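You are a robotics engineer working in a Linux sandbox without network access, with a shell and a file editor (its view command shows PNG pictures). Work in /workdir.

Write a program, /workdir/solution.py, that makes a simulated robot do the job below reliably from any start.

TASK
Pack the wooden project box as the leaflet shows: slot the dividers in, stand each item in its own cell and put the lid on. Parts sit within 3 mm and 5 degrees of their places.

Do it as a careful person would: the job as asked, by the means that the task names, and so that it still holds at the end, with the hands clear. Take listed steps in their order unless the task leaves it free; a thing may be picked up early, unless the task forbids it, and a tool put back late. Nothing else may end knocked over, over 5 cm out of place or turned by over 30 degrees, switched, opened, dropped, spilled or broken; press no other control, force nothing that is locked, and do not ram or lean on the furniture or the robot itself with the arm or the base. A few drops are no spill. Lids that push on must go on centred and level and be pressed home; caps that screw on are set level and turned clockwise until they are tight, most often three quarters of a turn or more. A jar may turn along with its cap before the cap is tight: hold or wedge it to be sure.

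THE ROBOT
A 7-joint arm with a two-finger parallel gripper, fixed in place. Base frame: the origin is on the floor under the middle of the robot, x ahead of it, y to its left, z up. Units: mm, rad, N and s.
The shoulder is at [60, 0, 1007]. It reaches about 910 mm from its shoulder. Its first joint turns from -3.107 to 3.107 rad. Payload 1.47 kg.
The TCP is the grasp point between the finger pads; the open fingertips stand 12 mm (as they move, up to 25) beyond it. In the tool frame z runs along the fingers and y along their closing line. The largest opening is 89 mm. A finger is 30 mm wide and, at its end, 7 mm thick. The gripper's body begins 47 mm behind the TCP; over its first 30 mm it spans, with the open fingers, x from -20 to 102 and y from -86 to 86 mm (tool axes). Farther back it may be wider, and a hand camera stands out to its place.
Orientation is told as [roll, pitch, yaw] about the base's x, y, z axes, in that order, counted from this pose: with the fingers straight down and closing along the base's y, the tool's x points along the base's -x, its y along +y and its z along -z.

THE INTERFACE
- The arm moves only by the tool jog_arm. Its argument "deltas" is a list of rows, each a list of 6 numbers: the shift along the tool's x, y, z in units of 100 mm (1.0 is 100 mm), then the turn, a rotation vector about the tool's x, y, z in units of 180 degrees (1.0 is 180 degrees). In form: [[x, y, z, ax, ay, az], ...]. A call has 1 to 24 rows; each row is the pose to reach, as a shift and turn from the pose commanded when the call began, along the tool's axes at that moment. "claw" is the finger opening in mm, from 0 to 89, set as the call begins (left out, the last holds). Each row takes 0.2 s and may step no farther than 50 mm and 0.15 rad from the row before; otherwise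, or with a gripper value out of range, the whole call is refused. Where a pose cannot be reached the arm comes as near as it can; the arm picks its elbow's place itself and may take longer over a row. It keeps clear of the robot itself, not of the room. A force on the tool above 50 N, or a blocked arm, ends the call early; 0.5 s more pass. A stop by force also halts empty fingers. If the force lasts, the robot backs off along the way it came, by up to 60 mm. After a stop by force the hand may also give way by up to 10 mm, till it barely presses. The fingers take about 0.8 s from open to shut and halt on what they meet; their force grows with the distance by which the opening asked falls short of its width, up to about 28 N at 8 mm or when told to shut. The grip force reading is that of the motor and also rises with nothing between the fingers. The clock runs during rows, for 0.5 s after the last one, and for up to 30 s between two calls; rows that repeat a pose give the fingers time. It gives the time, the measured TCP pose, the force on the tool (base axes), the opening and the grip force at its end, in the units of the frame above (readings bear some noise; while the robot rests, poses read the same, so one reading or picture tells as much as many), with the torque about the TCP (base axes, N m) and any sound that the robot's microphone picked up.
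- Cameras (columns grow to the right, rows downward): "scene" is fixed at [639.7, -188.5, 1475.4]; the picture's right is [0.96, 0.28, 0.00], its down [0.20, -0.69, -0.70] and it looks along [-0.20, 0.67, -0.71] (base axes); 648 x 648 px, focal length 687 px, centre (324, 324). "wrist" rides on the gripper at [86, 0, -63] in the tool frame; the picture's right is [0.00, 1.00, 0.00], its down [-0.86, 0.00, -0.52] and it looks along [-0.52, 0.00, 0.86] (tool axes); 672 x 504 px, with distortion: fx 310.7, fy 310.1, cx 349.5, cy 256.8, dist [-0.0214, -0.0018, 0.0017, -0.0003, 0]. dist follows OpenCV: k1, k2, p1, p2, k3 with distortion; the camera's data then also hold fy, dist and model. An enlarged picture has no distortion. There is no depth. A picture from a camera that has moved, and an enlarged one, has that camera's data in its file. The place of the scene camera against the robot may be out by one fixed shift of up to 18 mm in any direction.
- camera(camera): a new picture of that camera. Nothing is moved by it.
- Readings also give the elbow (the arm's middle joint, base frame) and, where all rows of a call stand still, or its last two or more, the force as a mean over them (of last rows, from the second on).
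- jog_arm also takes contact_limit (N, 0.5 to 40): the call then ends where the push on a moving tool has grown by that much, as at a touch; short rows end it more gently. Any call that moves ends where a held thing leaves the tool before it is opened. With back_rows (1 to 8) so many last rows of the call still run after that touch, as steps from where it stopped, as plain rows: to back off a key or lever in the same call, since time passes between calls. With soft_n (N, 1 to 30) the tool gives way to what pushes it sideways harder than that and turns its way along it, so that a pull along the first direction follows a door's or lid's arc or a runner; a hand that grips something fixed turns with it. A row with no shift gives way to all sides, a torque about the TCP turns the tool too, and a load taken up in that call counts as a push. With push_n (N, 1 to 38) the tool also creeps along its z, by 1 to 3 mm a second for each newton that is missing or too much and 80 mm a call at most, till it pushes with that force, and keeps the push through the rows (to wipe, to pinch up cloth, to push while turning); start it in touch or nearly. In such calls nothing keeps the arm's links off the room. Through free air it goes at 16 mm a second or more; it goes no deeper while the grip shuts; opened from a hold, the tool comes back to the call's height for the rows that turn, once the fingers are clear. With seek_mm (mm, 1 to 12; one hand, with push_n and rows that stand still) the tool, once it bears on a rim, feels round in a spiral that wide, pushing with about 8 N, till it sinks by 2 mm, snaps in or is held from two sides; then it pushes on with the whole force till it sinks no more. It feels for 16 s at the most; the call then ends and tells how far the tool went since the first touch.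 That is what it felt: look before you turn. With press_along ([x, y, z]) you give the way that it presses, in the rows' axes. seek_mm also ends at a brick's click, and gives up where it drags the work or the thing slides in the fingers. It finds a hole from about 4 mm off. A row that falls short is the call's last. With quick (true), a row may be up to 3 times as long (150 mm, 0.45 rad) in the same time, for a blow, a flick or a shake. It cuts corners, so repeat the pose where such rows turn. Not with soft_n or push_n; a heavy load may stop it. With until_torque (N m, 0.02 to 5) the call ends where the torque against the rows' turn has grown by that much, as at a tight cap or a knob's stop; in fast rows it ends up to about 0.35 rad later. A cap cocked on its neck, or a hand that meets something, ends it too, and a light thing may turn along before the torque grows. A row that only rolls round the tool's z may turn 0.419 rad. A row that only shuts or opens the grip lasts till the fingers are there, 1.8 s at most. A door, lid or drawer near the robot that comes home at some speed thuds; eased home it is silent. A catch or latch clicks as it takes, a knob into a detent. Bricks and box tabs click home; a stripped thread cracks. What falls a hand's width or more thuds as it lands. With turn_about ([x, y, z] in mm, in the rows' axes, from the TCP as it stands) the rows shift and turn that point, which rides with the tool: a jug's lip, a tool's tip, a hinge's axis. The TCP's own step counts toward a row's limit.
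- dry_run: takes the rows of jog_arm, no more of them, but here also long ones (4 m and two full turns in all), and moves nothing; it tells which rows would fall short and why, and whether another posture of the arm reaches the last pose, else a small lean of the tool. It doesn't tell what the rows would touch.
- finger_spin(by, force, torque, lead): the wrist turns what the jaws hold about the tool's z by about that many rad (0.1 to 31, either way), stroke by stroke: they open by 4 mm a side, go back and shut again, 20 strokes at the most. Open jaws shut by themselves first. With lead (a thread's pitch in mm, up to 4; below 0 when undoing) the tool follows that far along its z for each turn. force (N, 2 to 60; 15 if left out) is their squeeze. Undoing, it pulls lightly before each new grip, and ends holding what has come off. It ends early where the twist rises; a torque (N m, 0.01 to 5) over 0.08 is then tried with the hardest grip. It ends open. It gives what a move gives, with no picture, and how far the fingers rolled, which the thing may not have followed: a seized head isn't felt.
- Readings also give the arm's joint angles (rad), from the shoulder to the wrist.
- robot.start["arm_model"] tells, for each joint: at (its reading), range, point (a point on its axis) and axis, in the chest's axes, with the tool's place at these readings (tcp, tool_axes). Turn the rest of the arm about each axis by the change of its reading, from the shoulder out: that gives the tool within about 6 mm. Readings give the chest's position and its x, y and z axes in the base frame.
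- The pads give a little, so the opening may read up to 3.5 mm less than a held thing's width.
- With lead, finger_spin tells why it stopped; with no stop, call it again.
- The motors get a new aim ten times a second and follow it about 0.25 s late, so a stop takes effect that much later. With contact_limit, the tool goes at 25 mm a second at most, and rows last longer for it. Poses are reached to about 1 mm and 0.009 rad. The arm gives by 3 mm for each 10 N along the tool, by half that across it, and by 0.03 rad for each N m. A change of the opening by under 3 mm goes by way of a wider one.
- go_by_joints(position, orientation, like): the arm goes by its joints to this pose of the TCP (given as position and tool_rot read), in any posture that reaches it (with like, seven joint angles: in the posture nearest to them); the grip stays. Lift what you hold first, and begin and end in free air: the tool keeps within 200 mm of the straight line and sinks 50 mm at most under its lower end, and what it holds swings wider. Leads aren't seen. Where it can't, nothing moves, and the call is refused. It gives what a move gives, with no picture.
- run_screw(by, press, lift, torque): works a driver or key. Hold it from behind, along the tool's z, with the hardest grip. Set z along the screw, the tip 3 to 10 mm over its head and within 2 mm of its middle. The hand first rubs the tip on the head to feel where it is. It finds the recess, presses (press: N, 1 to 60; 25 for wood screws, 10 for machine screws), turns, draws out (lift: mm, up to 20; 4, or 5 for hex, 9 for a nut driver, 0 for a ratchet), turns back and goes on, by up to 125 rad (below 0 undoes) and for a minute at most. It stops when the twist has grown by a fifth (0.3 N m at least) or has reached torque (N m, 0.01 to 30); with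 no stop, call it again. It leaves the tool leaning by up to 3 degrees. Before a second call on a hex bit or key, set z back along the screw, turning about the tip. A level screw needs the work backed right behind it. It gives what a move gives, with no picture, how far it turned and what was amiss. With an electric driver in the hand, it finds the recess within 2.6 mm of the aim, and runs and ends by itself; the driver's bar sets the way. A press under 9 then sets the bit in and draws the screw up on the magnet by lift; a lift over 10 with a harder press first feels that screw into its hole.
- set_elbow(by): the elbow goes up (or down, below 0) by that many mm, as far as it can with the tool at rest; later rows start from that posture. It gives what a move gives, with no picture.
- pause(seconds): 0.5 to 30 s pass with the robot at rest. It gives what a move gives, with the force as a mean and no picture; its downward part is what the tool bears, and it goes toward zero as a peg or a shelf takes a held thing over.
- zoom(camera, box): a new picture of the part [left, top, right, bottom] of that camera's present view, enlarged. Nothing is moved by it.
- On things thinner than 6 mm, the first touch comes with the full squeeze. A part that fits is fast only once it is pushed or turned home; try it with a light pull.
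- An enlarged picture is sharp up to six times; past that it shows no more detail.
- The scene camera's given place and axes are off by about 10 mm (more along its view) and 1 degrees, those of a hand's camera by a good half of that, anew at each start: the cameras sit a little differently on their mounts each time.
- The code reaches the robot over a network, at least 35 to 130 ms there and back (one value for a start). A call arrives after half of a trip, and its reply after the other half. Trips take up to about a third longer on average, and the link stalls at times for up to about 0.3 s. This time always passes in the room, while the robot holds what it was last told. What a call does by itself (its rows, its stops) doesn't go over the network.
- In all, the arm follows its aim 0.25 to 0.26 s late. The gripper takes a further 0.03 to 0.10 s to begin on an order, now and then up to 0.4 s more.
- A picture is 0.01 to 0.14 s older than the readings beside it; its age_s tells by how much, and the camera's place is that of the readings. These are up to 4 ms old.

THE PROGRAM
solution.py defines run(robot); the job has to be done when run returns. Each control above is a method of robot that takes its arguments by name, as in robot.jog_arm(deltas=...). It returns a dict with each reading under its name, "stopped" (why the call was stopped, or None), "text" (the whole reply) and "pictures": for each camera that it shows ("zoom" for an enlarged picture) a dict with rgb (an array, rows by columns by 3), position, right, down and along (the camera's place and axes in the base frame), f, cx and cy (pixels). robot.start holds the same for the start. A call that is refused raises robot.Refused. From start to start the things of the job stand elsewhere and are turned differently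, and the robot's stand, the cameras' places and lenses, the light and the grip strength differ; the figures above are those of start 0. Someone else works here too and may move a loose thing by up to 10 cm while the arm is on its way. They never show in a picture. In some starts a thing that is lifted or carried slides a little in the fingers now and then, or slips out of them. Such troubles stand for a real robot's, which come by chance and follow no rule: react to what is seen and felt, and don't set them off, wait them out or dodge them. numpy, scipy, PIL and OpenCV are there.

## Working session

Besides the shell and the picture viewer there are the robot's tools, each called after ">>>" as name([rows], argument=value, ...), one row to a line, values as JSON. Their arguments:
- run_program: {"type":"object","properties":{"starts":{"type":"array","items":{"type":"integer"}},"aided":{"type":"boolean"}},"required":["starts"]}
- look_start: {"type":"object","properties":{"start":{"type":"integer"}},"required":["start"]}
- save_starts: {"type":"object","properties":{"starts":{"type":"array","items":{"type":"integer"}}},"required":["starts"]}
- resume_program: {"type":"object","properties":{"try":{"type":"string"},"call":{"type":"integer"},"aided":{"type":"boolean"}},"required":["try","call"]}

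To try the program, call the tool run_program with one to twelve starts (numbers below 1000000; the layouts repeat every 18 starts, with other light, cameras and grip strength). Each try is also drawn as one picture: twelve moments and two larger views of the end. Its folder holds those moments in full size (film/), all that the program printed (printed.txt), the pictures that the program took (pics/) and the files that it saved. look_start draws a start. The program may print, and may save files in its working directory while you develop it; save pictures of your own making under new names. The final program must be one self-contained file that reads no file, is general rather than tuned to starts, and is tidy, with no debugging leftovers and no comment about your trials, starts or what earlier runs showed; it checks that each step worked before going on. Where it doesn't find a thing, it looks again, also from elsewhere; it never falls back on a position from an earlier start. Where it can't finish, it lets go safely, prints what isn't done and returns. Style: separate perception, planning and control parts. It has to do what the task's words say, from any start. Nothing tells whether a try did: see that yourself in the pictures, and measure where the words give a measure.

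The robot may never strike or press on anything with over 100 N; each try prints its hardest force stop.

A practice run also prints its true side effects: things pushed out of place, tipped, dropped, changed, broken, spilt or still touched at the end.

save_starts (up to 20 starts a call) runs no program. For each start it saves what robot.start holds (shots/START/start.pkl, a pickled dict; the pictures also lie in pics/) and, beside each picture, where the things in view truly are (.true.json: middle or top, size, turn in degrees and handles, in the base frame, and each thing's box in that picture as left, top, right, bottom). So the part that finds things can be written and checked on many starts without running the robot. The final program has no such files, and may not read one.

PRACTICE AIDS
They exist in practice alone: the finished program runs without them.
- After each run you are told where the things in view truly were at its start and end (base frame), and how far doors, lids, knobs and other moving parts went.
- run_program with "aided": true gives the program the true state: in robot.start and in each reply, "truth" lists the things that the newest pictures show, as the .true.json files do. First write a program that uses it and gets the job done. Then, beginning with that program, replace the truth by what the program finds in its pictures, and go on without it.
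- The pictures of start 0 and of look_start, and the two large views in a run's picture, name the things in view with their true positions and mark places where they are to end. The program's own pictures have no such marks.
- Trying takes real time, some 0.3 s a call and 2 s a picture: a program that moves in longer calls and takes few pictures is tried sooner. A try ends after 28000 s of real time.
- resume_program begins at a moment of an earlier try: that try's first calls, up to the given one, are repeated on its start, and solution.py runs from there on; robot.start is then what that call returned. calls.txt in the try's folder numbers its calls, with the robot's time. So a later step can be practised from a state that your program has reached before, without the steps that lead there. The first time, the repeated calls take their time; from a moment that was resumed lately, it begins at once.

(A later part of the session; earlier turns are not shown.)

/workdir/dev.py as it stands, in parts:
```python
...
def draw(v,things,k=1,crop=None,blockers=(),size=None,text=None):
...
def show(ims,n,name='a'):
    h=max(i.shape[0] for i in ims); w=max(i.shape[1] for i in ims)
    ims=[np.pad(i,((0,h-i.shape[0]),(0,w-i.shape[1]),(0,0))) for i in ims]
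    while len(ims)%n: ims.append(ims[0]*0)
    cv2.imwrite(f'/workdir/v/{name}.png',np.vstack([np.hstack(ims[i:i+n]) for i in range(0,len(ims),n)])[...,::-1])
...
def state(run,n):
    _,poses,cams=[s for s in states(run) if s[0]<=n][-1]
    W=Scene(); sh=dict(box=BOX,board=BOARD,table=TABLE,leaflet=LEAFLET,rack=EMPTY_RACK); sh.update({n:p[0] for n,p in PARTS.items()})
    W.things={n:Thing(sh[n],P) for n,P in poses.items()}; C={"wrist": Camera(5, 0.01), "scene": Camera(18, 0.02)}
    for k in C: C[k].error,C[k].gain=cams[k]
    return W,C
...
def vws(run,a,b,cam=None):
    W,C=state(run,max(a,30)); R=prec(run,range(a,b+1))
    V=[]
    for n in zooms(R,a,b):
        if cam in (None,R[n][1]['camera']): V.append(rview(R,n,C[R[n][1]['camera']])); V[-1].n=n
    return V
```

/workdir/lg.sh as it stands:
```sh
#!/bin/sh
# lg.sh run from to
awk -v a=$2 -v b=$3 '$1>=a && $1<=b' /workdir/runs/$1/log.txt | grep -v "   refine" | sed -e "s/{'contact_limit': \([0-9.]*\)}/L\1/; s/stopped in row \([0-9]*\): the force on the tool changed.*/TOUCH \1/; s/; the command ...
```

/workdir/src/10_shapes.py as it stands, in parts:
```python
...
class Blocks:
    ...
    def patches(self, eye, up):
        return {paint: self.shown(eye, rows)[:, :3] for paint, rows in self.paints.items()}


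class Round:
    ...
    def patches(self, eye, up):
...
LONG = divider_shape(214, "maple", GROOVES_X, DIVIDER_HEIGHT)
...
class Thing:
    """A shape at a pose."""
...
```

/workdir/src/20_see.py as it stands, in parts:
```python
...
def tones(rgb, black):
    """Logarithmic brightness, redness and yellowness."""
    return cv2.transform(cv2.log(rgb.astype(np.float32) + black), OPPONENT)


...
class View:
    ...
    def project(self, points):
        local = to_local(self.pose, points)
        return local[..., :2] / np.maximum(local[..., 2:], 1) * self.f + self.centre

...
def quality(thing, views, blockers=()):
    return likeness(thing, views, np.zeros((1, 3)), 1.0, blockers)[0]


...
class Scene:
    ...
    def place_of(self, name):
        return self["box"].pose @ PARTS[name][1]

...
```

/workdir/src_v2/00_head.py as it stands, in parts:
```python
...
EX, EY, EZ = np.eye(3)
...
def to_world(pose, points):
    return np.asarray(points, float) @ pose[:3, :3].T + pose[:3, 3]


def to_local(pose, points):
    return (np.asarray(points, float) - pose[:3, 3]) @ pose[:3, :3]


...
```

```bash
cd /workdir && cat dev.py devhead.py devtail.py mock.py data.py
```

```text
import glob,sys,time,pickle,json
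for _f in ['/workdir/devhead.py']+sorted(glob.glob('/workdir/src/*.py')): exec(compile(open(_f).read(),_f,'exec'))
from data import *
np.set_printoptions(suppress=True,linewidth=200,precision=2)
R0=np.diag([-1.,1,-1])
def pviews(s,tags,cam=None):
    if cam is None:
        cam=Camera(5,.01); cam.error=np.array(MOUNTS[s])*[1,1,1,.01,.01,.01]
    out=[]
    for l in probe(s):
        if l['tag'] in tags or l['tag'].rstrip('0123456789') in tags:
            v=View(l['pic'],cam,Thing(hand_shape(round(l['opening'])),frame(l['pos'],Rotation.from_euler('xyz',l['rot']).as_matrix()@R0))); v.tag=l['tag']; v.truth=l['truth']; out.append(v)
    return out
def draw(v,things,k=1,crop=None,blockers=(),size=None,text=None):
    o=np.zeros(2)
    if crop is not None:
        c=v.project(crop[0]); r=crop[1]*v.f/to_local(v.pose,crop[0])[2]; k=size/(2*r); o=c-r; sz=(size,size)
    else: sz=tuple(int(x) for x in v.size*k)
    im=cv2.warpAffine(v.rgb,np.array([[k,0,-k*o[0]],[0,k,-k*o[1]]],float),sz,flags=cv2.INTER_CUBIC)
    for t in things:
        for p in (v.project(v.edges_of(t,lambda p:v.shows(p,blockers))[0])-o)*k:
            cv2.circle(im,(int(round(p[0])),int(round(p[1]))),1 if min(sz)>400 else 0,(0,255,0),-1)
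    if text: cv2.putText(im,text,(3,13),0,.45,(255,255,255),1)
    return im
def show(ims,n,name='a'):
    h=max(i.shape[0] for i in ims); w=max(i.shape[1] for i in ims)
    ims=[np.pad(i,((0,h-i.shape[0]),(0,w-i.shape[1]),(0,0))) for i in ims]
    while len(ims)%n: ims.append(ims[0]*0)
    cv2.imwrite(f'/workdir/v/{name}.png',np.vstack([np.hstack(ims[i:i+n]) for i in range(0,len(ims),n)])[...,::-1])
def true_items(s):
    T=[t for t in truth(s) if 'divider' not in t['name']]; out={}
    for (name,shape,_),t in zip(ITEMS,T):
        if not t['tilt']: out[name]=Thing(shape,frame([*t['centre'][:2],t['foot_top_z'][0]]))
    return out
def cal(s):
    cam=Camera(5,.01); cam.error,P=pickle.load(open(f'/workdir/v/cal{s}.pkl','rb')); return cam,Thing(BOX,P)
def world(s):
    W=Scene(); sh=dict(box=BOX,board=BOARD,table=TABLE,leaflet=LEAFLET,rack=EMPTY_RACK); sh.update({n:p[0] for n,p in PARTS.items()})
    W.things={n:Thing(sh[n],P) for n,P in pickle.load(open(f'/workdir/v/world{s}.pkl','rb')).items()}; return W
def dry(W,P,quiet=True,names=PARTS):
    for n in names:
        for k in range(5):
            t=time.time()
            try: m=P.next_move(n)
            except Trouble: print(n,'NO MOVE',time.time()-t); W.things[n]=Thing(W[n].shape,W.place_of(n)); break
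            W.things[m.name]=Thing(W[m.name].shape,m.target); d=lambda s:f"tilt {np.degrees(np.arccos(-s.tool[2,2].clip(-1,1))):.0f} roll {np.degrees(s.tool[2,1]):.0f} tw {np.degrees(P.arm.twist(s.tool)):.0f} op {s.opening:.0f} c {s.cost:.2f}"
            done=W.packed(n)
            if not(quiet and done and k==0 and m.cost<2.5): print(f"  {m.name:16} w {m.grip.width:.0f} g {m.grip.cost:.2f} | {d(m.pick)} | {d(m.place)} | {WHERE(W,W[m.name])} {time.time()-t:.1f}s")
            if done: break
def rec(run):
    out=[]; f=open(glob.glob(f'/workdir/runs/{run}*/rec.pkl')[0],'rb')
    while True:
        try: out.append(pickle.load(f))
        except Exception: return out
def rpose(R,n):
    while 'position' not in R[n][2]: n-=1
    r=R[n][2]; return frame(r['position'],Rotation.from_euler('xyz',r['tool_rot']).as_matrix()@R0), r['opening']
def rview(R,n,cam):
    p=dict(R[n][2]['pictures']['zoom']); p['rgb']=cv2.imdecode(p['rgb'],-1); P,o=rpose(R,n)
    return View(p,cam,Thing(hand_shape(round(o),R[n][1]['camera']=='scene'),P))
def zooms(R,a,b): return [n for n in range(a,min(b+1,len(R))) if R[n][0]=='zoom']
def states(run):
    out=[]; f=open(glob.glob(f'/workdir/runs/{run}*/state.pkl')[0],'rb')
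    while True:
        try: out.append(pickle.load(f))
        except Exception: return out
def state(run,n):
    _,poses,cams=[s for s in states(run) if s[0]<=n][-1]
    W=Scene(); sh=dict(box=BOX,board=BOARD,table=TABLE,leaflet=LEAFLET,rack=EMPTY_RACK); sh.update({n:p[0] for n,p in PARTS.items()})
    W.things={n:Thing(sh[n],P) for n,P in poses.items()}; C={"wrist": Camera(5, 0.01), "scene": Camera(18, 0.02)}
    for k in C: C[k].error,C[k].gain=cams[k]
    return W,C
def lrec(run):
    out=[]; f=open(glob.glob(f'/workdir/runs/{run}*/rec.pkl')[0],'rb')
    while True:
        try: r=pickle.load(f); r[2].pop('pictures',0); out.append(r)
        except Exception: return out
def prec(run,ns):
    out=[]; f=open(glob.glob(f'/workdir/runs/{run}*/rec.pkl')[0],'rb')
    while len(out)<=max(ns):
        try: r=pickle.load(f)
        except Exception: break
        if len(out) not in ns: r[2].pop('pictures',0)
        out.append(r)
    return out
def vws(run,a,b,cam=None):
    W,C=state(run,max(a,30)); R=prec(run,range(a,b+1))
    V=[]
    for n in zooms(R,a,b):
        if cam in (None,R[n][1]['camera']): V.append(rview(R,n,C[R[n][1]['camera']])); V[-1].n=n
    return V
import sys as _sys, time as _time
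def LOG(*a):
    import numpy as np
    with np.printoptions(precision=2,suppress=True,linewidth=250):
        s=' '.join(f'{x:.2f}' if isinstance(x,(float,np.floating)) else str(x) for x in a)
    if _LOGFILE: print(_N[0],s,file=open(_LOGFILE,'a'))
    else: print(_N[0],s)
def WHERE(scene,t):
    P=inverse(scene['box'].pose)@t.pose
    return f"[{P[0,3]:.1f} {P[1,3]:.1f} {P[2,3]:.1f}] lean {np.degrees(lean(P)):.1f} yaw {np.degrees(bearing(P[:3,2] if lean(P)>.5 and t.shape.is_round else P[:3,0])):.1f}"
_LOGFILE=None; _N=[0]

def DUMP(p):
    import pickle
    if _LOGFILE: pickle.dump((_N[0],{n:t.pose for n,t in p.scene.things.items()},{n:(c.error,c.gain) for n,c in p.arm.cameras.items()}),open('state.pkl','ab'))

_run = run
class _Rec:
    def __init__(s, r):
        import pickle
        s._r = r; s.start = r.start; s.Refused = r.Refused; s._f = open('rec.pkl', 'wb'); s._put('start', {}, r.start)
    def _put(s, name, kw, rep):
        import pickle
        rep = dict(rep)
        rep['pictures'] = {k: dict(p, rgb=cv2.imencode('.png', np.asarray(p['rgb']), [cv2.IMWRITE_PNG_COMPRESSION, 1])[1]) for k, p in rep.get('pictures', {}).items()}
        pickle.dump((name, kw, rep), s._f); s._f.flush()
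    def __getattr__(s, name):
        def f(**kw):
            _N[0] += 1
            rep = getattr(s._r, name)(**kw); s._put(name, kw, rep); return rep
        return f
def run(robot):
    global _LOGFILE
    _LOGFILE = 'log.txt'; t = _time.process_time()
    try: _run(_Rec(robot))
    finally: LOG('cpu', _time.process_time() - t)
"""Runs the job logic against a crude stand-in robot, to catch coding errors."""
from dev import *
import builtins
class Fake:
    class Refused(Exception): pass
    def __init__(s,st): s.start=st; s.P=frame(st['position'],R0); s.o=89; s.pk=None
    def rep(s,stopped=None):
        return {'position':s.P[:3,3].tolist(),'tool_rot':Rotation.from_matrix(s.P[:3,:3]@R0).as_euler('xyz').tolist(),'opening':s.o,'joint angles':[0]*7,'force':[0,0,0],'stopped':stopped,'text':'chest axes\n','time_s':0,'torque':0,'grasp_force':0}
    def jog_arm(s,deltas,claw=None,contact_limit=None):
        assert 0<len(deltas)<=24; P0=s.P; last=np.eye(4)
        if claw is not None: s.o=claw if claw else s.w
        for d in np.array(deltas):
            T=frame(d[:3]*100,turn(d[3:]*np.pi)); g=gap(T,last); assert g[0]<=50 and g[1]<=.15,g; last=T; s.P=P0@T
            if contact_limit and s.pk.held and (s.P@s.pk.hold)[2,3]<s.z: return s.rep('touch')
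        return s.rep()
    def go_by_joints(s,position,orientation,like): s.P=frame(position,Rotation.from_euler('xyz',orientation).as_matrix()@R0); return s.rep()
    def zoom(s,camera,box):
        C=s.P@CAMERA_ON_TOOL; return {'pictures':{'zoom':dict(s.start['pictures']['wrist'],position=C[:3,3],right=C[:3,0],down=C[:3,1],along=C[:3,2])}}
def mock(s,edit=None,names=None):
    F=Fake(start(s)); p=Packer(F); F.pk=p
    def survey():
        p.scene.things.update(world(s).things); p.unfold(1.)
        for n in PARTS:
            if names and n not in names: p.scene.things[n]=Thing(PARTS[n][0],p.scene.place_of(n))
        if edit: edit(p.scene)
    p.survey=survey
    ref=p.scene.refine
    p.scene.refine=lambda n,t,v,sp:(ref(n,t,v,sp) and 1,t)
    pick=p.pick
    def pk(m): F.w=m.grip.width-.5; F.z=m.target[2,3]; pick(m)
    p.pick=pk
    g=Packer.pick.__globals__; ff=g['fit']
    g['fit']=lambda t,*a,**k:(ff(t,*a,**k) and t,1)
    g['find_flat']=lambda *a:[(1,p.scene['box'])]
    g['fit_in_hand']=lambda t,*a:(1,t)
    g['LOG']=lambda *a: a[0] in('move','TROUBLE') and print(*a)
    p.pack_all(); p.finish(); print('undone',p.undone())
if __name__=='__main__':
    def ed(W): W.things['short divider 3']=Thing(SHORT,W['box'].pose@frame((180,-130,1.5),turn(1.4*EZ)@turn(QUARTER*EX)))
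    mock(8,ed,['short divider 3','lid'] +[n for n,_,_ in ITEMS])
import pickle,json,numpy as np
MOUNTS={3:[-5.29,-0.07,1.97,-0.82,0.64,0.26],6:[-3.31,-4.47,1.61,-0.09,0.02,0.47],8:[-2.65,-0.98,-0.78,0.51,-0.73,-0.04],10:[-3.39,-3.18,-5.35,0.24,-0.02,-0.4],13:[3.6,-3.7,-1.5,0.33,1.2,0.25],17:[6.17,-1.44,-8.07,0.62,0.25,-0.35]}
def truth(s): return json.load(open(f'/workdir/shots/{s%18}/pics/000_scene.true.json'))['things']
def boxpose(s):
    t=[t for t in truth(s) if t['name']=='long divider'][1]; y=np.radians(t['yaw']); c,n=np.cos(y),np.sin(y)
    T=np.eye(4); T[:3,:3]=[[c,-n,0],[n,c,0],[0,0,1]]; T[:3,3]=np.array(t['centre'])+T[:3,:3]@[-258.8,66.7,-18]; return T
def probe(s): return pickle.load(open(f'/workdir/runs/006_start{s}/probe.pkl','rb'))
def start(s): return pickle.load(open(f'/workdir/shots/{s}/start.pkl','rb'))
```

```bash
cd /workdir && ls runs/012_start1 runs/012_start1/film; grep -n "DROP\|TROUBLE\|move " runs/012_start1/log.txt | cut -c1-200 | head -30
```

```text
runs/012_start1:
calls.txt
film
film.png
log.txt
pics
printed.txt
rec.pkl
solution.py
state.pkl

runs/012_start1/film:
00_0s.png
01_18s.png
02_41s.png
03_89s.png
04_110s.png
05_133s.png
06_168s.png
07_199s.png
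08_233s.png
09_275s.png
10_325s.png
11_368s.png
63:28 move long divider 1 w 3.00 tilt 0.00 0.00 cost 0.99 to [0.0 25.0 5.0] lean 0.0 yaw 180.0
74:36 DROP long divider 1 0.69 [80.9 -3.9 90.0] lean 0.2 yaw 123.8
78:39 TROUBLE long divider 1 it slipped out of the fingers
94:51 move long divider 1 w 36.00 tilt 0.42 0.00 cost 0.98 to [-32.0 0.0 71.7] lean 90.0 yaw 90.0
114:69 move long divider 1 w 3.00 tilt 45.00 0.00 cost 6.16 to [0.0 25.0 5.0] lean 0.0 yaw 180.0
118:72 TROUBLE long divider 1 the fingers met something
127:81 move long divider 1 w 3.00 tilt 44.59 0.00 cost 7.12 to [0.0 25.0 5.0] lean 0.0 yaw 180.0
131:84 TROUBLE long divider 1 the fingers met something
140:93 move long divider 1 w 3.00 tilt 44.90 0.00 cost 8.15 to [0.0 25.0 5.0] lean 0.0 yaw 180.0
144:96 TROUBLE long divider 1 the fingers met something
153:105 move long divider 1 w 3.00 tilt 44.79 0.00 cost 9.14 to [0.0 25.0 5.0] lean 0.0 yaw 180.0
157:108 TROUBLE long divider 1 the fingers met something
166:117 move long divider 1 w 3.00 tilt 44.80 0.00 cost 9.14 to [0.0 25.0 5.0] lean 0.0 yaw 180.0
170:120 TROUBLE long divider 1 the fingers met something
179:129 move long divider 1 w 36.00 tilt 0.15 0.00 cost 0.02 to [32.0 0.0 71.7] lean 90.0 yaw 90.0
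199:147 move long divider 1 w 36.00 tilt 0.25 0.00 cost 0.02 to [-32.0 0.0 71.7] lean 90.0 yaw 90.0
221:167 move long divider 1 w 3.00 tilt 44.97 0.00 cost 10.16 to [0.0 25.0 5.0] lean 0.0 yaw 180.0
225:170 TROUBLE long divider 1 the fingers met something
```

```bash
cd /workdir && sh lg.sh 012_start1 51 84; echo; grep -n "DROP\|TROUBLE\|move " runs/012_start2/log.txt | cut -c1-200 | head -30
```

```text
51 confirm long divider 1 3 0.59 [76.0 -6.1 72.3] lean 89.6 yaw -56.8
51 move long divider 1 w 36.00 tilt 0.42 0.00 cost 0.98 to [-32.0 0.0 71.7] lean 90.0 yaw 90.0
52 jog 126.20 11 [628.3 104.4 929.2] err [-0.3 -0.3 -0.6] [-1. -1. 0.] F [-0.8 -0.2 -0.1] [-0.06, 0.02, 0.03] w 47.70 0.00 
53 jog 127.90 5 [628.6 104.9 879.4] err [-0.2 0.5 -0.4] [-1. -1. 0.] F [0.6 -0.2 0.7] [0.04, -0.01, -0.01] w 47.70 0.10 
54 jog 130.10 8 L5 [628.5 104.1 844.3] err [-0.4 -0.1 -0.5] [-1. -1. 0.] F [0.4 0.7 0.6] [-0.01, -0.03, 0.02] w 47.70 0.10 
55 jog 131.40 2 L2.5 [628.9 104. 842.8] err [-0. -0.2 -0.] [0. -3. 0.] F [-0.2 0.4 0.6] [0.01, -0.01, -0.01] w 47.70 0.00 TOUCH 2
56 jog 133.00 3 [629.6 103.3 844.1] err [0.7 -0.9 1.3] [-7. -7. -2.] F [0.12 -1.2 2.06] [-0.08, -0.01, -0.02] w 36.00 28.10 
56 grip long divider 1 36.00 36.00
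57 jog 134.80 6 [628.4 104.4 928.] err [-0.5 0.2 0.2] [3. 3. 0.] F [0.7 -0.1 -0.1] [-0.01, -0.03, -0.01] w 36.00 28.00 
58 jog 137.50 10 [626.2 210. 927.8] err [0.8 0.8 -0.6] [0. -2. 3.] F [0.2 0.2 -0.3] [0.03, 0.01, -0.01] w 36.00 28.20 
59 watch [-0.0 -0.2 0.0] lean 0.0 yaw -0.0 0.85
60 jog 141.80 18 L4 [625.2 209.8 848.2] err [0. 0.6 -0.2] [0. -2. 3.] F [-0.7 -0.1 0.1] [-0.02, 0.01, 0.0] w 36.00 28.10 
61 jog 143.40 10 L2.5 [625.4 210. 844.7] err [0.2 0.8 0.] [0. -2. 3.] F [0.1 -0.1 0.] [-0.03, -0.05, -0.02] w 36.00 27.70 TOUCH 5
61 stand [0.21 0.75 1.31]
62 jog 144.80 3 [625.8 209.1 844.6] err [0.6 -0.1 -0.1] [0. -2. 3.] F [-0.27 0.23 0.12] [0.0, 0.0, 0.03] w 46.10 0.00 
63 jog 146.60 6 [625.4 209.1 929.9] err [0.2 -0.1 0.2] [0. -4. 3.] F [-0.4 0.5 -0.8] [0.0, -0.02, 0.02] w 46.10 0.00 
64 jog 149.50 11 [584.5 258.1 959.3] err [0.2 0.4 -0.7] [3. 4. 2.] F [-0.8 0. 0.3] [-0.02, -0.02, 0.0] w 88.30 0.10 
66 jog 152.20 10 [520.3 209.1 980.8] err [0.1 -0.1 -0.5] [-4. -1. 1.] F [0.5 0.7 -1.2] [0.05, 0.05, 0.04] w 88.30 0.00 
68 jog 155.00 10 [585. 146.8 997.] err [0.6 0.3 -0.4] [1. 1. 6.] F [0. 0.1 1.3] [0.01, -0.01, -0.02] w 88.30 0.10 
69 confirm long divider 1 3 0.57 [-32.9 0.2 72.2] lean 90.0 yaw 90.0
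69 move long divider 1 w 3.00 tilt 45.00 0.00 cost 6.16 to [0.0 25.0 5.0] lean 0.0 yaw 180.0
70 jog 158.30 12 [626.2 128. 885.9] err [0.8 0.7 -0.] [2. 2. -2.] F [0.6 -1. -0.1] [-0.01, 0.01, -0.05] w 29.90 0.00 
71 jog 159.90 5 [626.4 163.5 850.2] err [1. 0.9 -0.4] [2. 2. -2.] F [0.2 -0.4 -0.8] [0.02, 0.01, 0.01] w 29.90 0.10 
72 jog 162.60 8 L5 [625.4 187.1 829.] err [0. 1.4 1.5] [4. 2. -2.] F [-0.3 1.1 1.4] [0.05, -0.01, -0.01] w 29.90 0.50 TOUCH 8
72 TROUBLE long divider 1 the fingers met something
73 jog 164.40 6 [626.4 124. 888.4] err [1. -0.3 -0.5] [-0. 2. -4.] F [0.7 0.1 0.3] [0.02, 0.03, 0.01] w 29.90 0.00 
74 jog 168.20 16 [586. 253.3 963.3] err [0.5 -0.1 0.9] [-2. -2. -0.] F [-0.4 -0.6 -0.3] [-0.01, -0.01, -0.02] w 88.70 0.10 
76 jog 171.00 10 [485.8 204.3 1075.] err [0.4 0.6 -0.4] [-2. -1. 3.] F [-0.1 -0.5 0.2] [-0.02, 0.02, -0.01] w 88.70 0.20 
78 jog 173.70 10 [585.1 141.8 995.3] err [0.6 -0.3 -0.5] [-3. 3. 1.] F [0.6 0.1 -0.6] [-0.04, -0.02, 0.01] w 88.70 0.10 
79 confirm long divider 1 3 0.53 [-34.3 0.7 72.2] lean 89.6 yaw 90.0
80 jog 177.30 13 [494.8 117.1 1086.9] err [0.3 -0.2 0.] [2. 1. -2.] F [0.7 -1.3 0.4] [-0.03, -0.03, 0.01] w 88.70 0.00 
81 posture
81 move long divider 1 w 3.00 tilt 44.59 0.00 cost 7.12 to [0.0 25.0 5.0] lean 0.0 yaw 180.0
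82 jog 183.20 13 [626.1 129.8 886.9] err [0.2 0.7 0.2] [2. -1. 3.] F [0.8 0.1 0.1] [-0.01, 0.03, 0.0] w 30.00 0.00 
83 jog 184.80 5 [626.3 165. 850.6] err [0.5 0.7 -0.5] [2. -1. 3.] F [0.7 0.6 -0.6] [0.03, 0.0, -0.01] w 30.00 0.10 
84 jog 187.30 8 L5 [626.2 187.3 828.9] err [0.4 0.6 0.6] [2. -1. 3.] F [0. -0.6 0.6] [0.0, 0.04, 0.03] w 30.40 0.80 TOUCH 8
84 TROUBLE long divider 1 the fingers met something

55:30 move long divider 1 w 3.00 tilt 0.00 0.00 cost 0.98 to [0.0 25.0 5.0] lean 0.0 yaw 180.0
66:38 DROP long divider 1 0.72 [73.1 -0.7 90.3] lean 0.3 yaw 129.5
70:41 TROUBLE long divider 1 it slipped out of the fingers
86:53 move long divider 1 w 36.00 tilt 0.21 0.00 cost 0.05 to [32.0 0.0 71.7] lean 90.0 yaw 90.0
108:73 move long divider 1 w 3.00 tilt 44.39 0.00 cost 6.14 to [-0.0 25.0 5.0] lean 0.0 yaw 180.0
112:76 TROUBLE long divider 1 the fingers met something
121:85 move long divider 1 w 3.00 tilt 43.81 0.00 cost 6.83 to [-0.0 25.0 5.0] lean 0.0 yaw 180.0
126:89 TROUBLE long divider 1 the fingers met something
133:96 move long divider 1 w 3.00 tilt 43.95 0.00 cost 7.09 to [-0.0 25.0 5.0] lean 0.0 yaw 180.0
143:104 TROUBLE long divider 1 the fingers did not close on it
152:113 move long divider 1 w 3.00 tilt 43.44 0.00 cost 6.04 to [-0.0 25.0 5.0] lean 0.0 yaw 180.0
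156:116 TROUBLE long divider 1 the fingers met something
165:125 move long divider 1 w 3.00 tilt 44.34 0.00 cost 6.90 to [-0.0 25.0 5.0] lean 0.0 yaw 180.0
175:133 TROUBLE long divider 1 the fingers did not close on it
182:140 move long divider 1 w 3.00 tilt 45.20 0.00 cost 6.23 to [-0.0 25.0 5.0] lean 0.0 yaw 180.0
187:144 TROUBLE long divider 1 the fingers met something
196:153 move long divider 1 w 3.00 tilt 43.89 0.00 cost 6.86 to [-0.0 25.0 5.0] lean 0.0 yaw 180.0
201:157 TROUBLE long divider 1 the fingers met something
208:164 move long divider 1 w 3.00 tilt 44.99 0.00 cost 7.21 to [-0.0 25.0 5.0] lean 0.0 yaw 180.0
218:172 TROUBLE long divider 1 the fingers did not close on it
```

View /workdir/runs/012_start1/film.png

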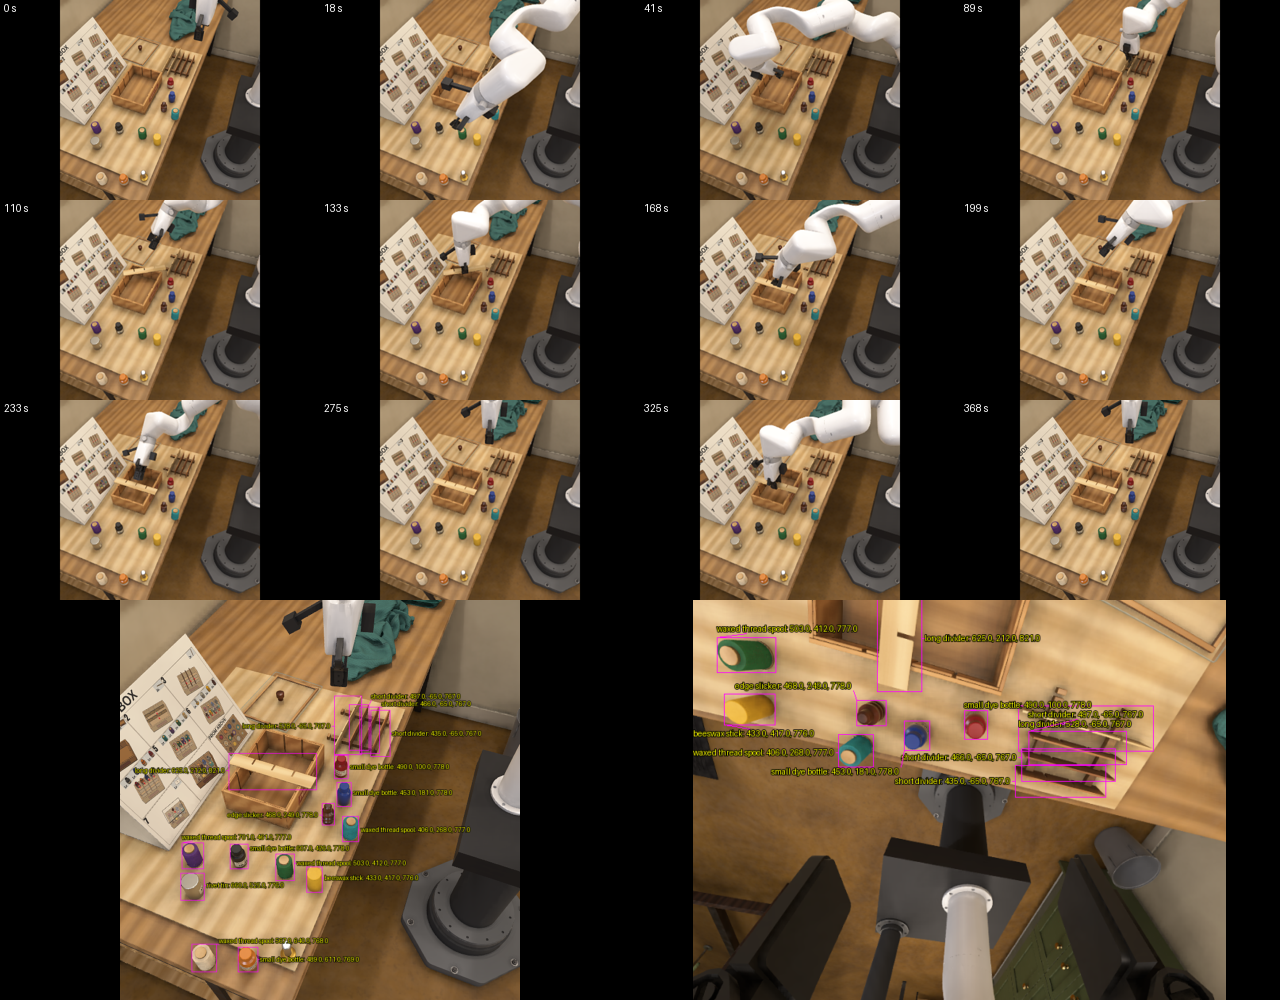

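```bash
cd /workdir && sh lg.sh 012_start2 96 113; for s in 4 5 7; do echo == $s; grep "DROP\|TROUBLE\|move \|find .*div\|confirm .*div\|gone\|box again" runs/012_start$s/log.txt | cut -c1-150 | uniq | head -60; done
```

```text
96 confirm long divider 1 3 0.61 [31.9 0.6 71.2] lean 89.0 yaw 90.2
96 move long divider 1 w 3.00 tilt 43.95 0.00 cost 7.09 to [-0.0 25.0 5.0] lean 0.0 yaw 180.0
97 jog 206.20 24 [372.7 441.5 892.4] err [-0.7 -0.1 0.] [1. -1. 1.] F [0.2 -0.9 0.7] [-0.02, 0.0, 0.03] w 30.10 0.00 
98 jog 207.80 5 [362.6 451.7 887.6] err [-0.4 0.2 0.] [2. 4. 5.] F [-0.5 -0.2 -0.1] [-0.01, 0.0, 0.03] w 30.10 0.20 
99 jog 209.40 5 [387.7 427.2 852.1] err [0.1 0.2 0.5] [-1. -1. 1.] F [0.7 0.6 0.7] [0.0, 0.0, 0.02] w 30.10 0.10 
100 jog 211.60 8 L5 [404.2 410.7 829.3] err [-0.6 0.8 2.9] [0. -3. 3.] F [-0.6 0.1 2.9] [-0.05, -0.03, 0.0] w 30.40 1.20 
101 jog 213.50 7 [405. 410.1 846.7] err [0.2 0.2 0.3] [1. -1. 3.] F [0.6 -0.5 0.] [0.0, 0.04, -0.01] w 29.80 0.00 
102 jog 215.10 3 [404.9 409.6 846.4] err [0.1 -0.3 0.] [1. -1. 3.] F [0.05 -0.03 -0.04] [-0.04, 0.02, -0.05] w 0.30 21.80 
103 jog 216.90 6 [404.7 409.6 858.1] err [-0.1 -0.3 -0.3] [1. -1. 3.] F [-0.2 -0.3 0.3] [-0.01, -0.01, -0.03] w 0.30 22.10 
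103 grip long divider 1 0.30 3.00
104 jog 218.40 3 [404.6 409.3 858.3] err [-0.2 -0.6 -0.1] [1. -1. 3.] F [-0.01 0.05 -0.03] [0.0, 0.02, -0.02] w 29.70 0.10 
104 TROUBLE long divider 1 the fingers did not close on it
105 jog 220.00 5 [383. 431.3 889.5] err [-0.5 0.1 -0.2] [2. -1. 3.] F [-0.3 0.6 -0.7] [0.0, 0.0, -0.03] w 29.70 0.00 
106 jog 222.80 11 [354.7 401.9 958.8] err [-0.3 0.3 -0.4] [-1. -1. 3.] F [-0.9 0.3 -0.6] [0.0, -0.01, -0.01] w 88.20 0.10 
108 jog 225.50 10 [318.9 296.4 1075.] err [-0.1 -1.1 -0.5] [-1. 5. 1.] F [1.2 -0.2 0.8] [-0.02, -0.02, 0.0] w 88.20 0.10 
110 jog 228.20 10 [424.2 333.9 962.5] err [-0.3 0.1 0.5] [2. -2. 1.] F [-0.2 0. -0.3] [0.03, 0.02, 0.02] w 88.20 0.10 
111 confirm long divider 1 3 0.60 [45.3 0.9 71.5] lean 88.4 yaw 90.1
112 jog 231.20 11 [391. 304.7 1086.7] err [-0.7 0.5 -0.3] [2. 3. 2.] F [0.2 -0.2 -0.3] [-0.02, 0.05, -0.02] w 88.20 0.10 
113 posture
113 move long divider 1 w 3.00 tilt 43.44 0.00 cost 6.04 to [-0.0 25.0 5.0] lean 0.0 yaw 180.0
== 4
30 confirm long divider 1 2 0.71 [259.8 -65.9 0.0] lean 0.0 yaw -0.0
30 move long divider 1 w 3.00 tilt 0.00 0.00 cost 0.95 to [-0.0 25.0 5.0] lean 0.0 yaw -0.0
32 confirm long divider 1 1 0.80 [261.2 -66.1 0.0] lean 0.0 yaw 0.0
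37 DROP long divider 1 0.78 [60.2 6.0 91.0] lean 0.1 yaw -0.1
40 TROUBLE long divider 1 it slipped out of the fingers
46 gone []
46 find long divider 1 0.58 [61.6 3.4 50.0] lean 25.4 yaw 179.9
52 confirm long divider 1 3 0.56 [61.8 5.8 49.6] lean 25.2 yaw 179.9
52 move long divider 1 w 3.00 tilt 25.19 0.00 cost 1.31 to [-0.0 25.0 5.0] lean 0.0 yaw -0.0
69 confirm long divider 1 2 0.51 [0.4 25.3 5.0] lean 0.0 yaw -0.0
73 confirm long divider 2 2 0.75 [260.0 -97.1 0.0] lean 0.0 yaw -0.1
73 move long divider 2 w 3.00 tilt 0.00 0.00 cost 0.95 to [0.0 -25.0 5.0] lean 0.0 yaw -0.0
75 confirm long divider 2 1 0.83 [260.4 -97.2 0.0] lean 0.0 yaw -0.1
80 DROP long divider 2 0.47 [136.7 -63.8 89.3] lean 0.1 yaw -0.0
83 TROUBLE long divider 2 it slipped out of the fingers
89 gone []
89 find long divider 2 0.54 [165.4 -64.1 44.7] lean 25.5 yaw -179.8
95 confirm long divider 2 3 0.63 [165.9 -64.1 44.6] lean 25.6 yaw -179.8
95 move long divider 2 w 3.00 tilt 25.59 0.00 cost 1.25 to [0.0 -25.0 5.0] lean 0.0 yaw -0.0
112 confirm long divider 2 2 0.52 [-0.1 -25.1 5.0] lean 0.0 yaw -0.1
116 confirm short divider 1 2 0.86 [259.8 -127.9 0.0] lean 0.0 yaw -0.0
118 move short divider 1 w 3.00 tilt 0.00 0.00 cost 0.75 to [-52.0 0.0 5.0] lean 0.0 yaw 90.0
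120 confirm short divider 1 1 0.85 [260.8 -128.2 0.0] lean 0.0 yaw -0.0
125 DROP short divider 1 0.14 [217.1 -111.2 88.1] lean 0.1 yaw 12.1
128 TROUBLE short divider 1 it slipped out of the fingers
134 gone []
134 find short divider 1 0 None
144 gone []
144 find short divider 1 0.39 [6.9 2.1 66.2] lean 16.3 yaw 0.0
150 confirm short divider 1 3 0.34 [4.7 10.4 67.0] lean 17.6 yaw -0.1
156 gone []
156 find short divider 1 0.53 [218.0 -112.8 13.3] lean 92.1 yaw -168.3
162 confirm short divider 1 3 0.59 [219.0 -113.0 12.1] lean 91.6 yaw -168.1
162 move short divider 1 w 36.00 tilt 7.48 0.00 cost 2.22 to [-32.0 0.0 71.7] lean 90.0 yaw 90.0
165 TROUBLE short divider 1 the fingers met something
172 confirm short divider 1 3 0.60 [219.6 -112.7 12.2] lean 91.5 yaw -169.0
172 move short divider 1 w 36.00 tilt 7.66 0.00 cost 2.73 to [32.0 0.0 71.7] lean 90.0 yaw 90.0
189 confirm short divider 1 2 0.58 [31.4 -1.1 72.2] lean 90.0 yaw 89.8
189 move short divider 1 w 3.00 tilt 45.00 0.00 cost 6.03 to [-52.0 0.0 5.0] lean 0.0 yaw 90.0
192 TROUBLE short divider 1 the fingers met something
197 confirm short divider 1 2 0.53 [31.6 -1.0 72.8] lean 90.1 yaw 89.7
197 move short divider 1 w 3.00 tilt 45.09 0.00 cost 6.83 to [-52.0 0.0 5.0] lean 0.0 yaw 90.0
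254 box again [-0.0 -0.2 0.0] lean 0.0 yaw -0.0 [409.69 337.61 749.13] 0.67
276 TROUBLE short divider 1 it slipped out of the fingers
282 gone ['leather stamp']
282 find short divider 1 0.64 [27.8 87.9 63.2] lean 30.5 yaw -179.6
286 confirm short divider 1 2 0.25 [23.6 74.9 63.0] lean 31.7 yaw 179.9
296 gone []
296 find short divider 1 0.66 [-10.2 -89.0 0.0] lean 0.0 yaw -179.6
298 confirm short divider 1 1 0.04 [-10.1 -106.2 0.0] lean 0.0 yaw -179.5
304 gone []
304 find short divider 1 0.35 [3.5 60.1 91.2] lean 70.6 yaw 180.0
310 confirm short divider 1 3 0.30 [5.8 44.3 87.2] lean 65.4 yaw -179.9
320 gone []
320 find short divider 1 0 None
330 gone ['rivet tin']
330 find short divider 1 0.44 [-23.5 -43.9 79.8] lean 5.5 yaw 2.0
334 confirm short divider 1 2 0.42 [-15.7 -51.3 78.1] lean 7.9 yaw -0.8
== 5
28 confirm long divider 1 2 0.58 [260.1 -66.2 0.0] lean 0.0 yaw -0.0
28 move long divider 1 w 3.00 tilt 0.00 0.00 cost 1.00 to [-0.0 25.0 5.0] lean 0.0 yaw 180.0
30 confirm long divider 1 1 0.80 [261.1 -65.8 0.0] lean 0.0 yaw 0.0
36 DROP long divider 1 0.83 [43.3 9.3 91.3] lean 0.0 yaw 150.1
39 TROUBLE long divider 1 it slipped out of the fingers
45 gone []
45 find long divider 1 0.59 [32.3 -8.1 43.5] lean 87.6 yaw 172.4
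51 confirm long divider 1 3 0.63 [31.9 -7.9 44.0] lean 87.7 yaw 172.4
51 move long divider 1 w 36.00 tilt 21.02 0.00 cost 0.36 to [-32.0 0.0 71.7] lean 90.0 yaw 90.0
68 confirm long divider 1 2 0.58 [-32.8 0.8 71.9] lean 89.8 yaw 90.0
68 move long divider 1 w 3.00 tilt 44.77 0.00 cost 6.17 to [0.0 25.0 5.0] lean 0.0 yaw 180.0
71 TROUBLE long divider 1 the fingers met something
76 confirm long divider 1 2 0.59 [-32.8 0.9 72.0] lean 89.9 yaw 90.0
78 move long divider 1 w 3.00 tilt 44.88 0.00 cost 7.18 to [0.0 25.0 5.0] lean 0.0 yaw 180.0
169 TROUBLE long divider 1 it met something on the way down
182 gone []
188 box again [0.2 -0.3 0.0] lean 0.0 yaw -0.2 [450.41 457.8  749.61] 0.78
192 confirm long divider 1 2 0.31 [214.0 12.0 20.9] lean 5.0 yaw 13.7
198 gone []
198 find long divider 1 0.62 [216.6 16.9 0.0] lean 0.0 yaw -166.7
202 confirm long divider 1 2 0.53 [217.1 17.3 0.0] lean 0.0 yaw -166.8
202 move long divider 1 w 3.00 tilt 0.00 0.00 cost 0.95 to [0.0 25.0 5.0] lean 0.0 yaw 180.0
204 confirm long divider 1 1 0.82 [218.2 17.6 0.0] lean 0.0 yaw -166.8
221 confirm long divider 1 2 0.50 [-1.6 25.3 5.0] lean 0.0 yaw -179.9
225 confirm long divider 2 2 0.64 [230.2 -11.6 0.0] lean 0.0 yaw 13.2
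227 move long divider 2 w 3.00 tilt 0.00 0.00 cost 0.93 to [0.0 -25.0 5.0] lean 0.0 yaw 180.0
229 confirm long divider 2 1 0.83 [230.6 -11.6 0.0] lean 0.0 yaw 13.3
234 DROP long divider 2 0.36 [147.8 -14.5 88.9] lean 0.2 yaw 73.0
237 TROUBLE long divider 2 it slipped out of the fingers
243 gone []
243 find long divider 2 0.48 [226.8 -107.6 60.2] lean 150.7 yaw 13.3
247 confirm long divider 2 2 0.34 [233.1 -117.6 57.2] lean 147.6 yaw 13.3
257 gone []
257 find long divider 2 0.50 [131.1 -13.5 0.4] lean 62.9 yaw 77.1
263 confirm long divider 2 3 0.56 [131.1 -13.4 0.6] lean 61.6 yaw 77.0
263 TROUBLE long divider 2 the hand cannot get at it
269 confirm long divider 2 3 0.57 [131.0 -13.4 0.5] lean 61.7 yaw 76.9
269 TROUBLE long divider 2 the hand cannot get at it
275 confirm long divider 2 3 0.57 [131.1 -13.5 0.6] lean 61.4 yaw 77.0
275 TROUBLE long divider 2 the hand cannot get at it
281 confirm long divider 2 3 0.57 [131.1 -13.5 0.5] lean 61.4 yaw 77.0
281 TROUBLE long divider 2 the hand cannot get at it
287 confirm long divider 2 3 0.59 [130.9 -13.4 0.3] lean 61.4 yaw 77.0
287 TROUBLE long divider 2 the hand cannot get at it
293 confirm long divider 2 3 0.61 [131.2 -13.4 0.4] lean 61.4 yaw 77.0
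293 TROUBLE long divider 2 the hand cannot get at it
299 confirm long divider 2 3 0.61 [131.1 -13.5 0.3] lean 61.6 yaw 77.0
299 TROUBLE long divider 2 the hand cannot get at it
305 confirm long divider 2 3 0.61 [131.2 -13.4 0.4] lean 61.5 yaw 77.0
305 TROUBLE long divider 2 the hand cannot get at it
311 confirm long divider 2 2 0.56 [131.0 -13.5 0.8] lean 61.4 yaw 77.0
311 TROUBLE long divider 2 the hand cannot get at it
315 confirm long divider 2 2 0.56 [130.9 -13.5 0.5] lean 61.6 yaw 77.0
== 7
30 confirm long divider 1 2 0.56 [259.8 -65.8 0.0] lean 0.0 yaw -0.0
30 move long divider 1 w 3.00 tilt 0.00 0.00 cost 0.95 to [0.0 25.0 5.0] lean 0.0 yaw 180.0
32 confirm long divider 1 1 0.78 [260.7 -66.1 0.0] lean 0.0 yaw 0.0
37 DROP long divider 1 0.65 [92.2 -7.2 89.8] lean 0.3 yaw 116.1
40 TROUBLE long divider 1 it slipped out of the fingers
46 gone []
46 find long divider 1 0.59 [88.2 -7.2 70.5] lean 0.6 yaw -62.7
50 confirm long divider 1 2 0.59 [88.4 -7.0 70.3] lean 0.1 yaw -62.7
50 move long divider 1 w 3.00 tilt 0.12 0.00 cost 0.80 to [0.0 25.0 5.0] lean 0.0 yaw 180.0
66 confirm long divider 1 2 0.37 [-0.2 25.1 5.0] lean 0.0 yaw 179.8
72 gone []
72 find long divider 1 0.50 [-0.6 25.4 5.0] lean 0.0 yaw 179.8
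76 confirm long divider 1 2 0.37 [0.3 25.3 5.0] lean 0.0 yaw 179.8
86 gone []
86 find long divider 1 0.41 [-2.7 86.7 0.0] lean 0.0 yaw 1.0
90 confirm long divider 1 2 0.41 [-13.2 97.5 0.0] lean 0.0 yaw 1.2
96 gone []
96 find long divider 1 0.56 [-0.4 34.4 5.5] lean 14.7 yaw -0.3
102 confirm long divider 1 3 0.41 [-0.7 31.1 4.5] lean 8.8 yaw -0.2
112 gone []
112 find long divider 1 0.51 [-0.3 -88.1 0.0] lean 0.0 yaw 179.7
116 confirm long divider 1 2 0.24 [-9.4 -99.6 0.0] lean 0.0 yaw 177.9
126 gone []
126 find long divider 1 0.50 [-402.2 -94.8 -9.0] lean 0.0 yaw 90.0
130 confirm long divider 1 2 0.32 [-411.5 -83.4 -9.0] lean 0.0 yaw 90.0
130 TROUBLE long divider 1 it was not found
142 gone []
142 find long divider 1 0.39 [253.2 -25.7 0.0] lean 0.0 yaw -180.0
146 confirm long divider 1 2 0.24 [258.5 -37.1 0.0] lean 0.0 yaw 179.9
152 gone []
152 find long divider 1 0.51 [-0.6 32.1 5.1] lean 11.2 yaw 179.8
158 confirm long divider 1 3 0.28 [-0.5 28.6 4.5] lean 5.0 yaw 179.8
168 gone []
168 find long divider 1 0.54 [-0.4 25.3 5.0] lean 0.0 yaw -0.2
172 confirm long divider 1 2 0.34 [-0.7 25.6 5.0] lean 0.0 yaw -0.2
184 gone []
184 find long divider 1 0.51 [-402.0 -97.7 -9.0] lean 0.0 yaw 90.0
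188 confirm long divider 1 2 0.31 [-411.2 -89.7 -9.0] lean 0.0 yaw 90.0
```

```bash
cd /workdir && cat > k.py <<'E'
from dev import *
W,C=state('012_start7',60)
V=vws('012_start7',62,66)
t=Thing(LONG,W.place_of('long divider 1'))
print(quality(t,V,[W['box']]),[quality(t,[v],[W['box']]) for v in V])
show([draw(v,[]) for v in V]+[draw(v,[t],blockers=[W['box']]) for v in V],2)
for v in V:
    sp=to_world(t.pose,t.shape.patches(to_local(t.pose,v.eye),EZ)['maple']); px=v.project(sp).astype(int)
    print(tones(cv2.blur(v.rgb,(3,3))*v.camera.gain,20)[px[:,1],px[:,0]].T)
E
python3 k.py
```

```text
0.3705515058702679 [np.float64(0.5161511237719959), np.float64(0.16487932387734736)]
[[3.73 3.62 4.2  4.17 4.39 4.36 4.43 4.38 4.41 4.38 4.39 4.36 4.4  4.35 4.39 4.38 4.27 4.27 4.02 4.  ]
 [0.36 0.37 0.3  0.33 0.27 0.31 0.29 0.29 0.28 0.3  0.29 0.3  0.28 0.3  0.27 0.28 0.29 0.3  0.25 0.29]
 [0.41 0.44 0.42 0.43 0.4  0.41 0.4  0.43 0.41 0.44 0.41 0.43 0.41 0.43 0.4  0.43 0.39 0.41 0.36 0.4 ]]
[[3.71 4.09 3.94 4.   4.04 4.2  4.07 4.21 4.06 4.19 4.05 3.98 4.07 4.06 4.06 4.16 3.91 3.86 3.67 3.65]
 [0.34 0.29 0.37 0.36 0.35 0.33 0.38 0.34 0.38 0.34 0.39 0.38 0.38 0.37 0.36 0.33 0.36 0.37 0.37 0.4 ]
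 [0.45 0.42 0.53 0.54 0.49 0.49 0.52 0.52 0.54 0.52 0.53 0.57 0.52 0.54 0.49 0.49 0.5  0.54 0.45 0.47]]
```

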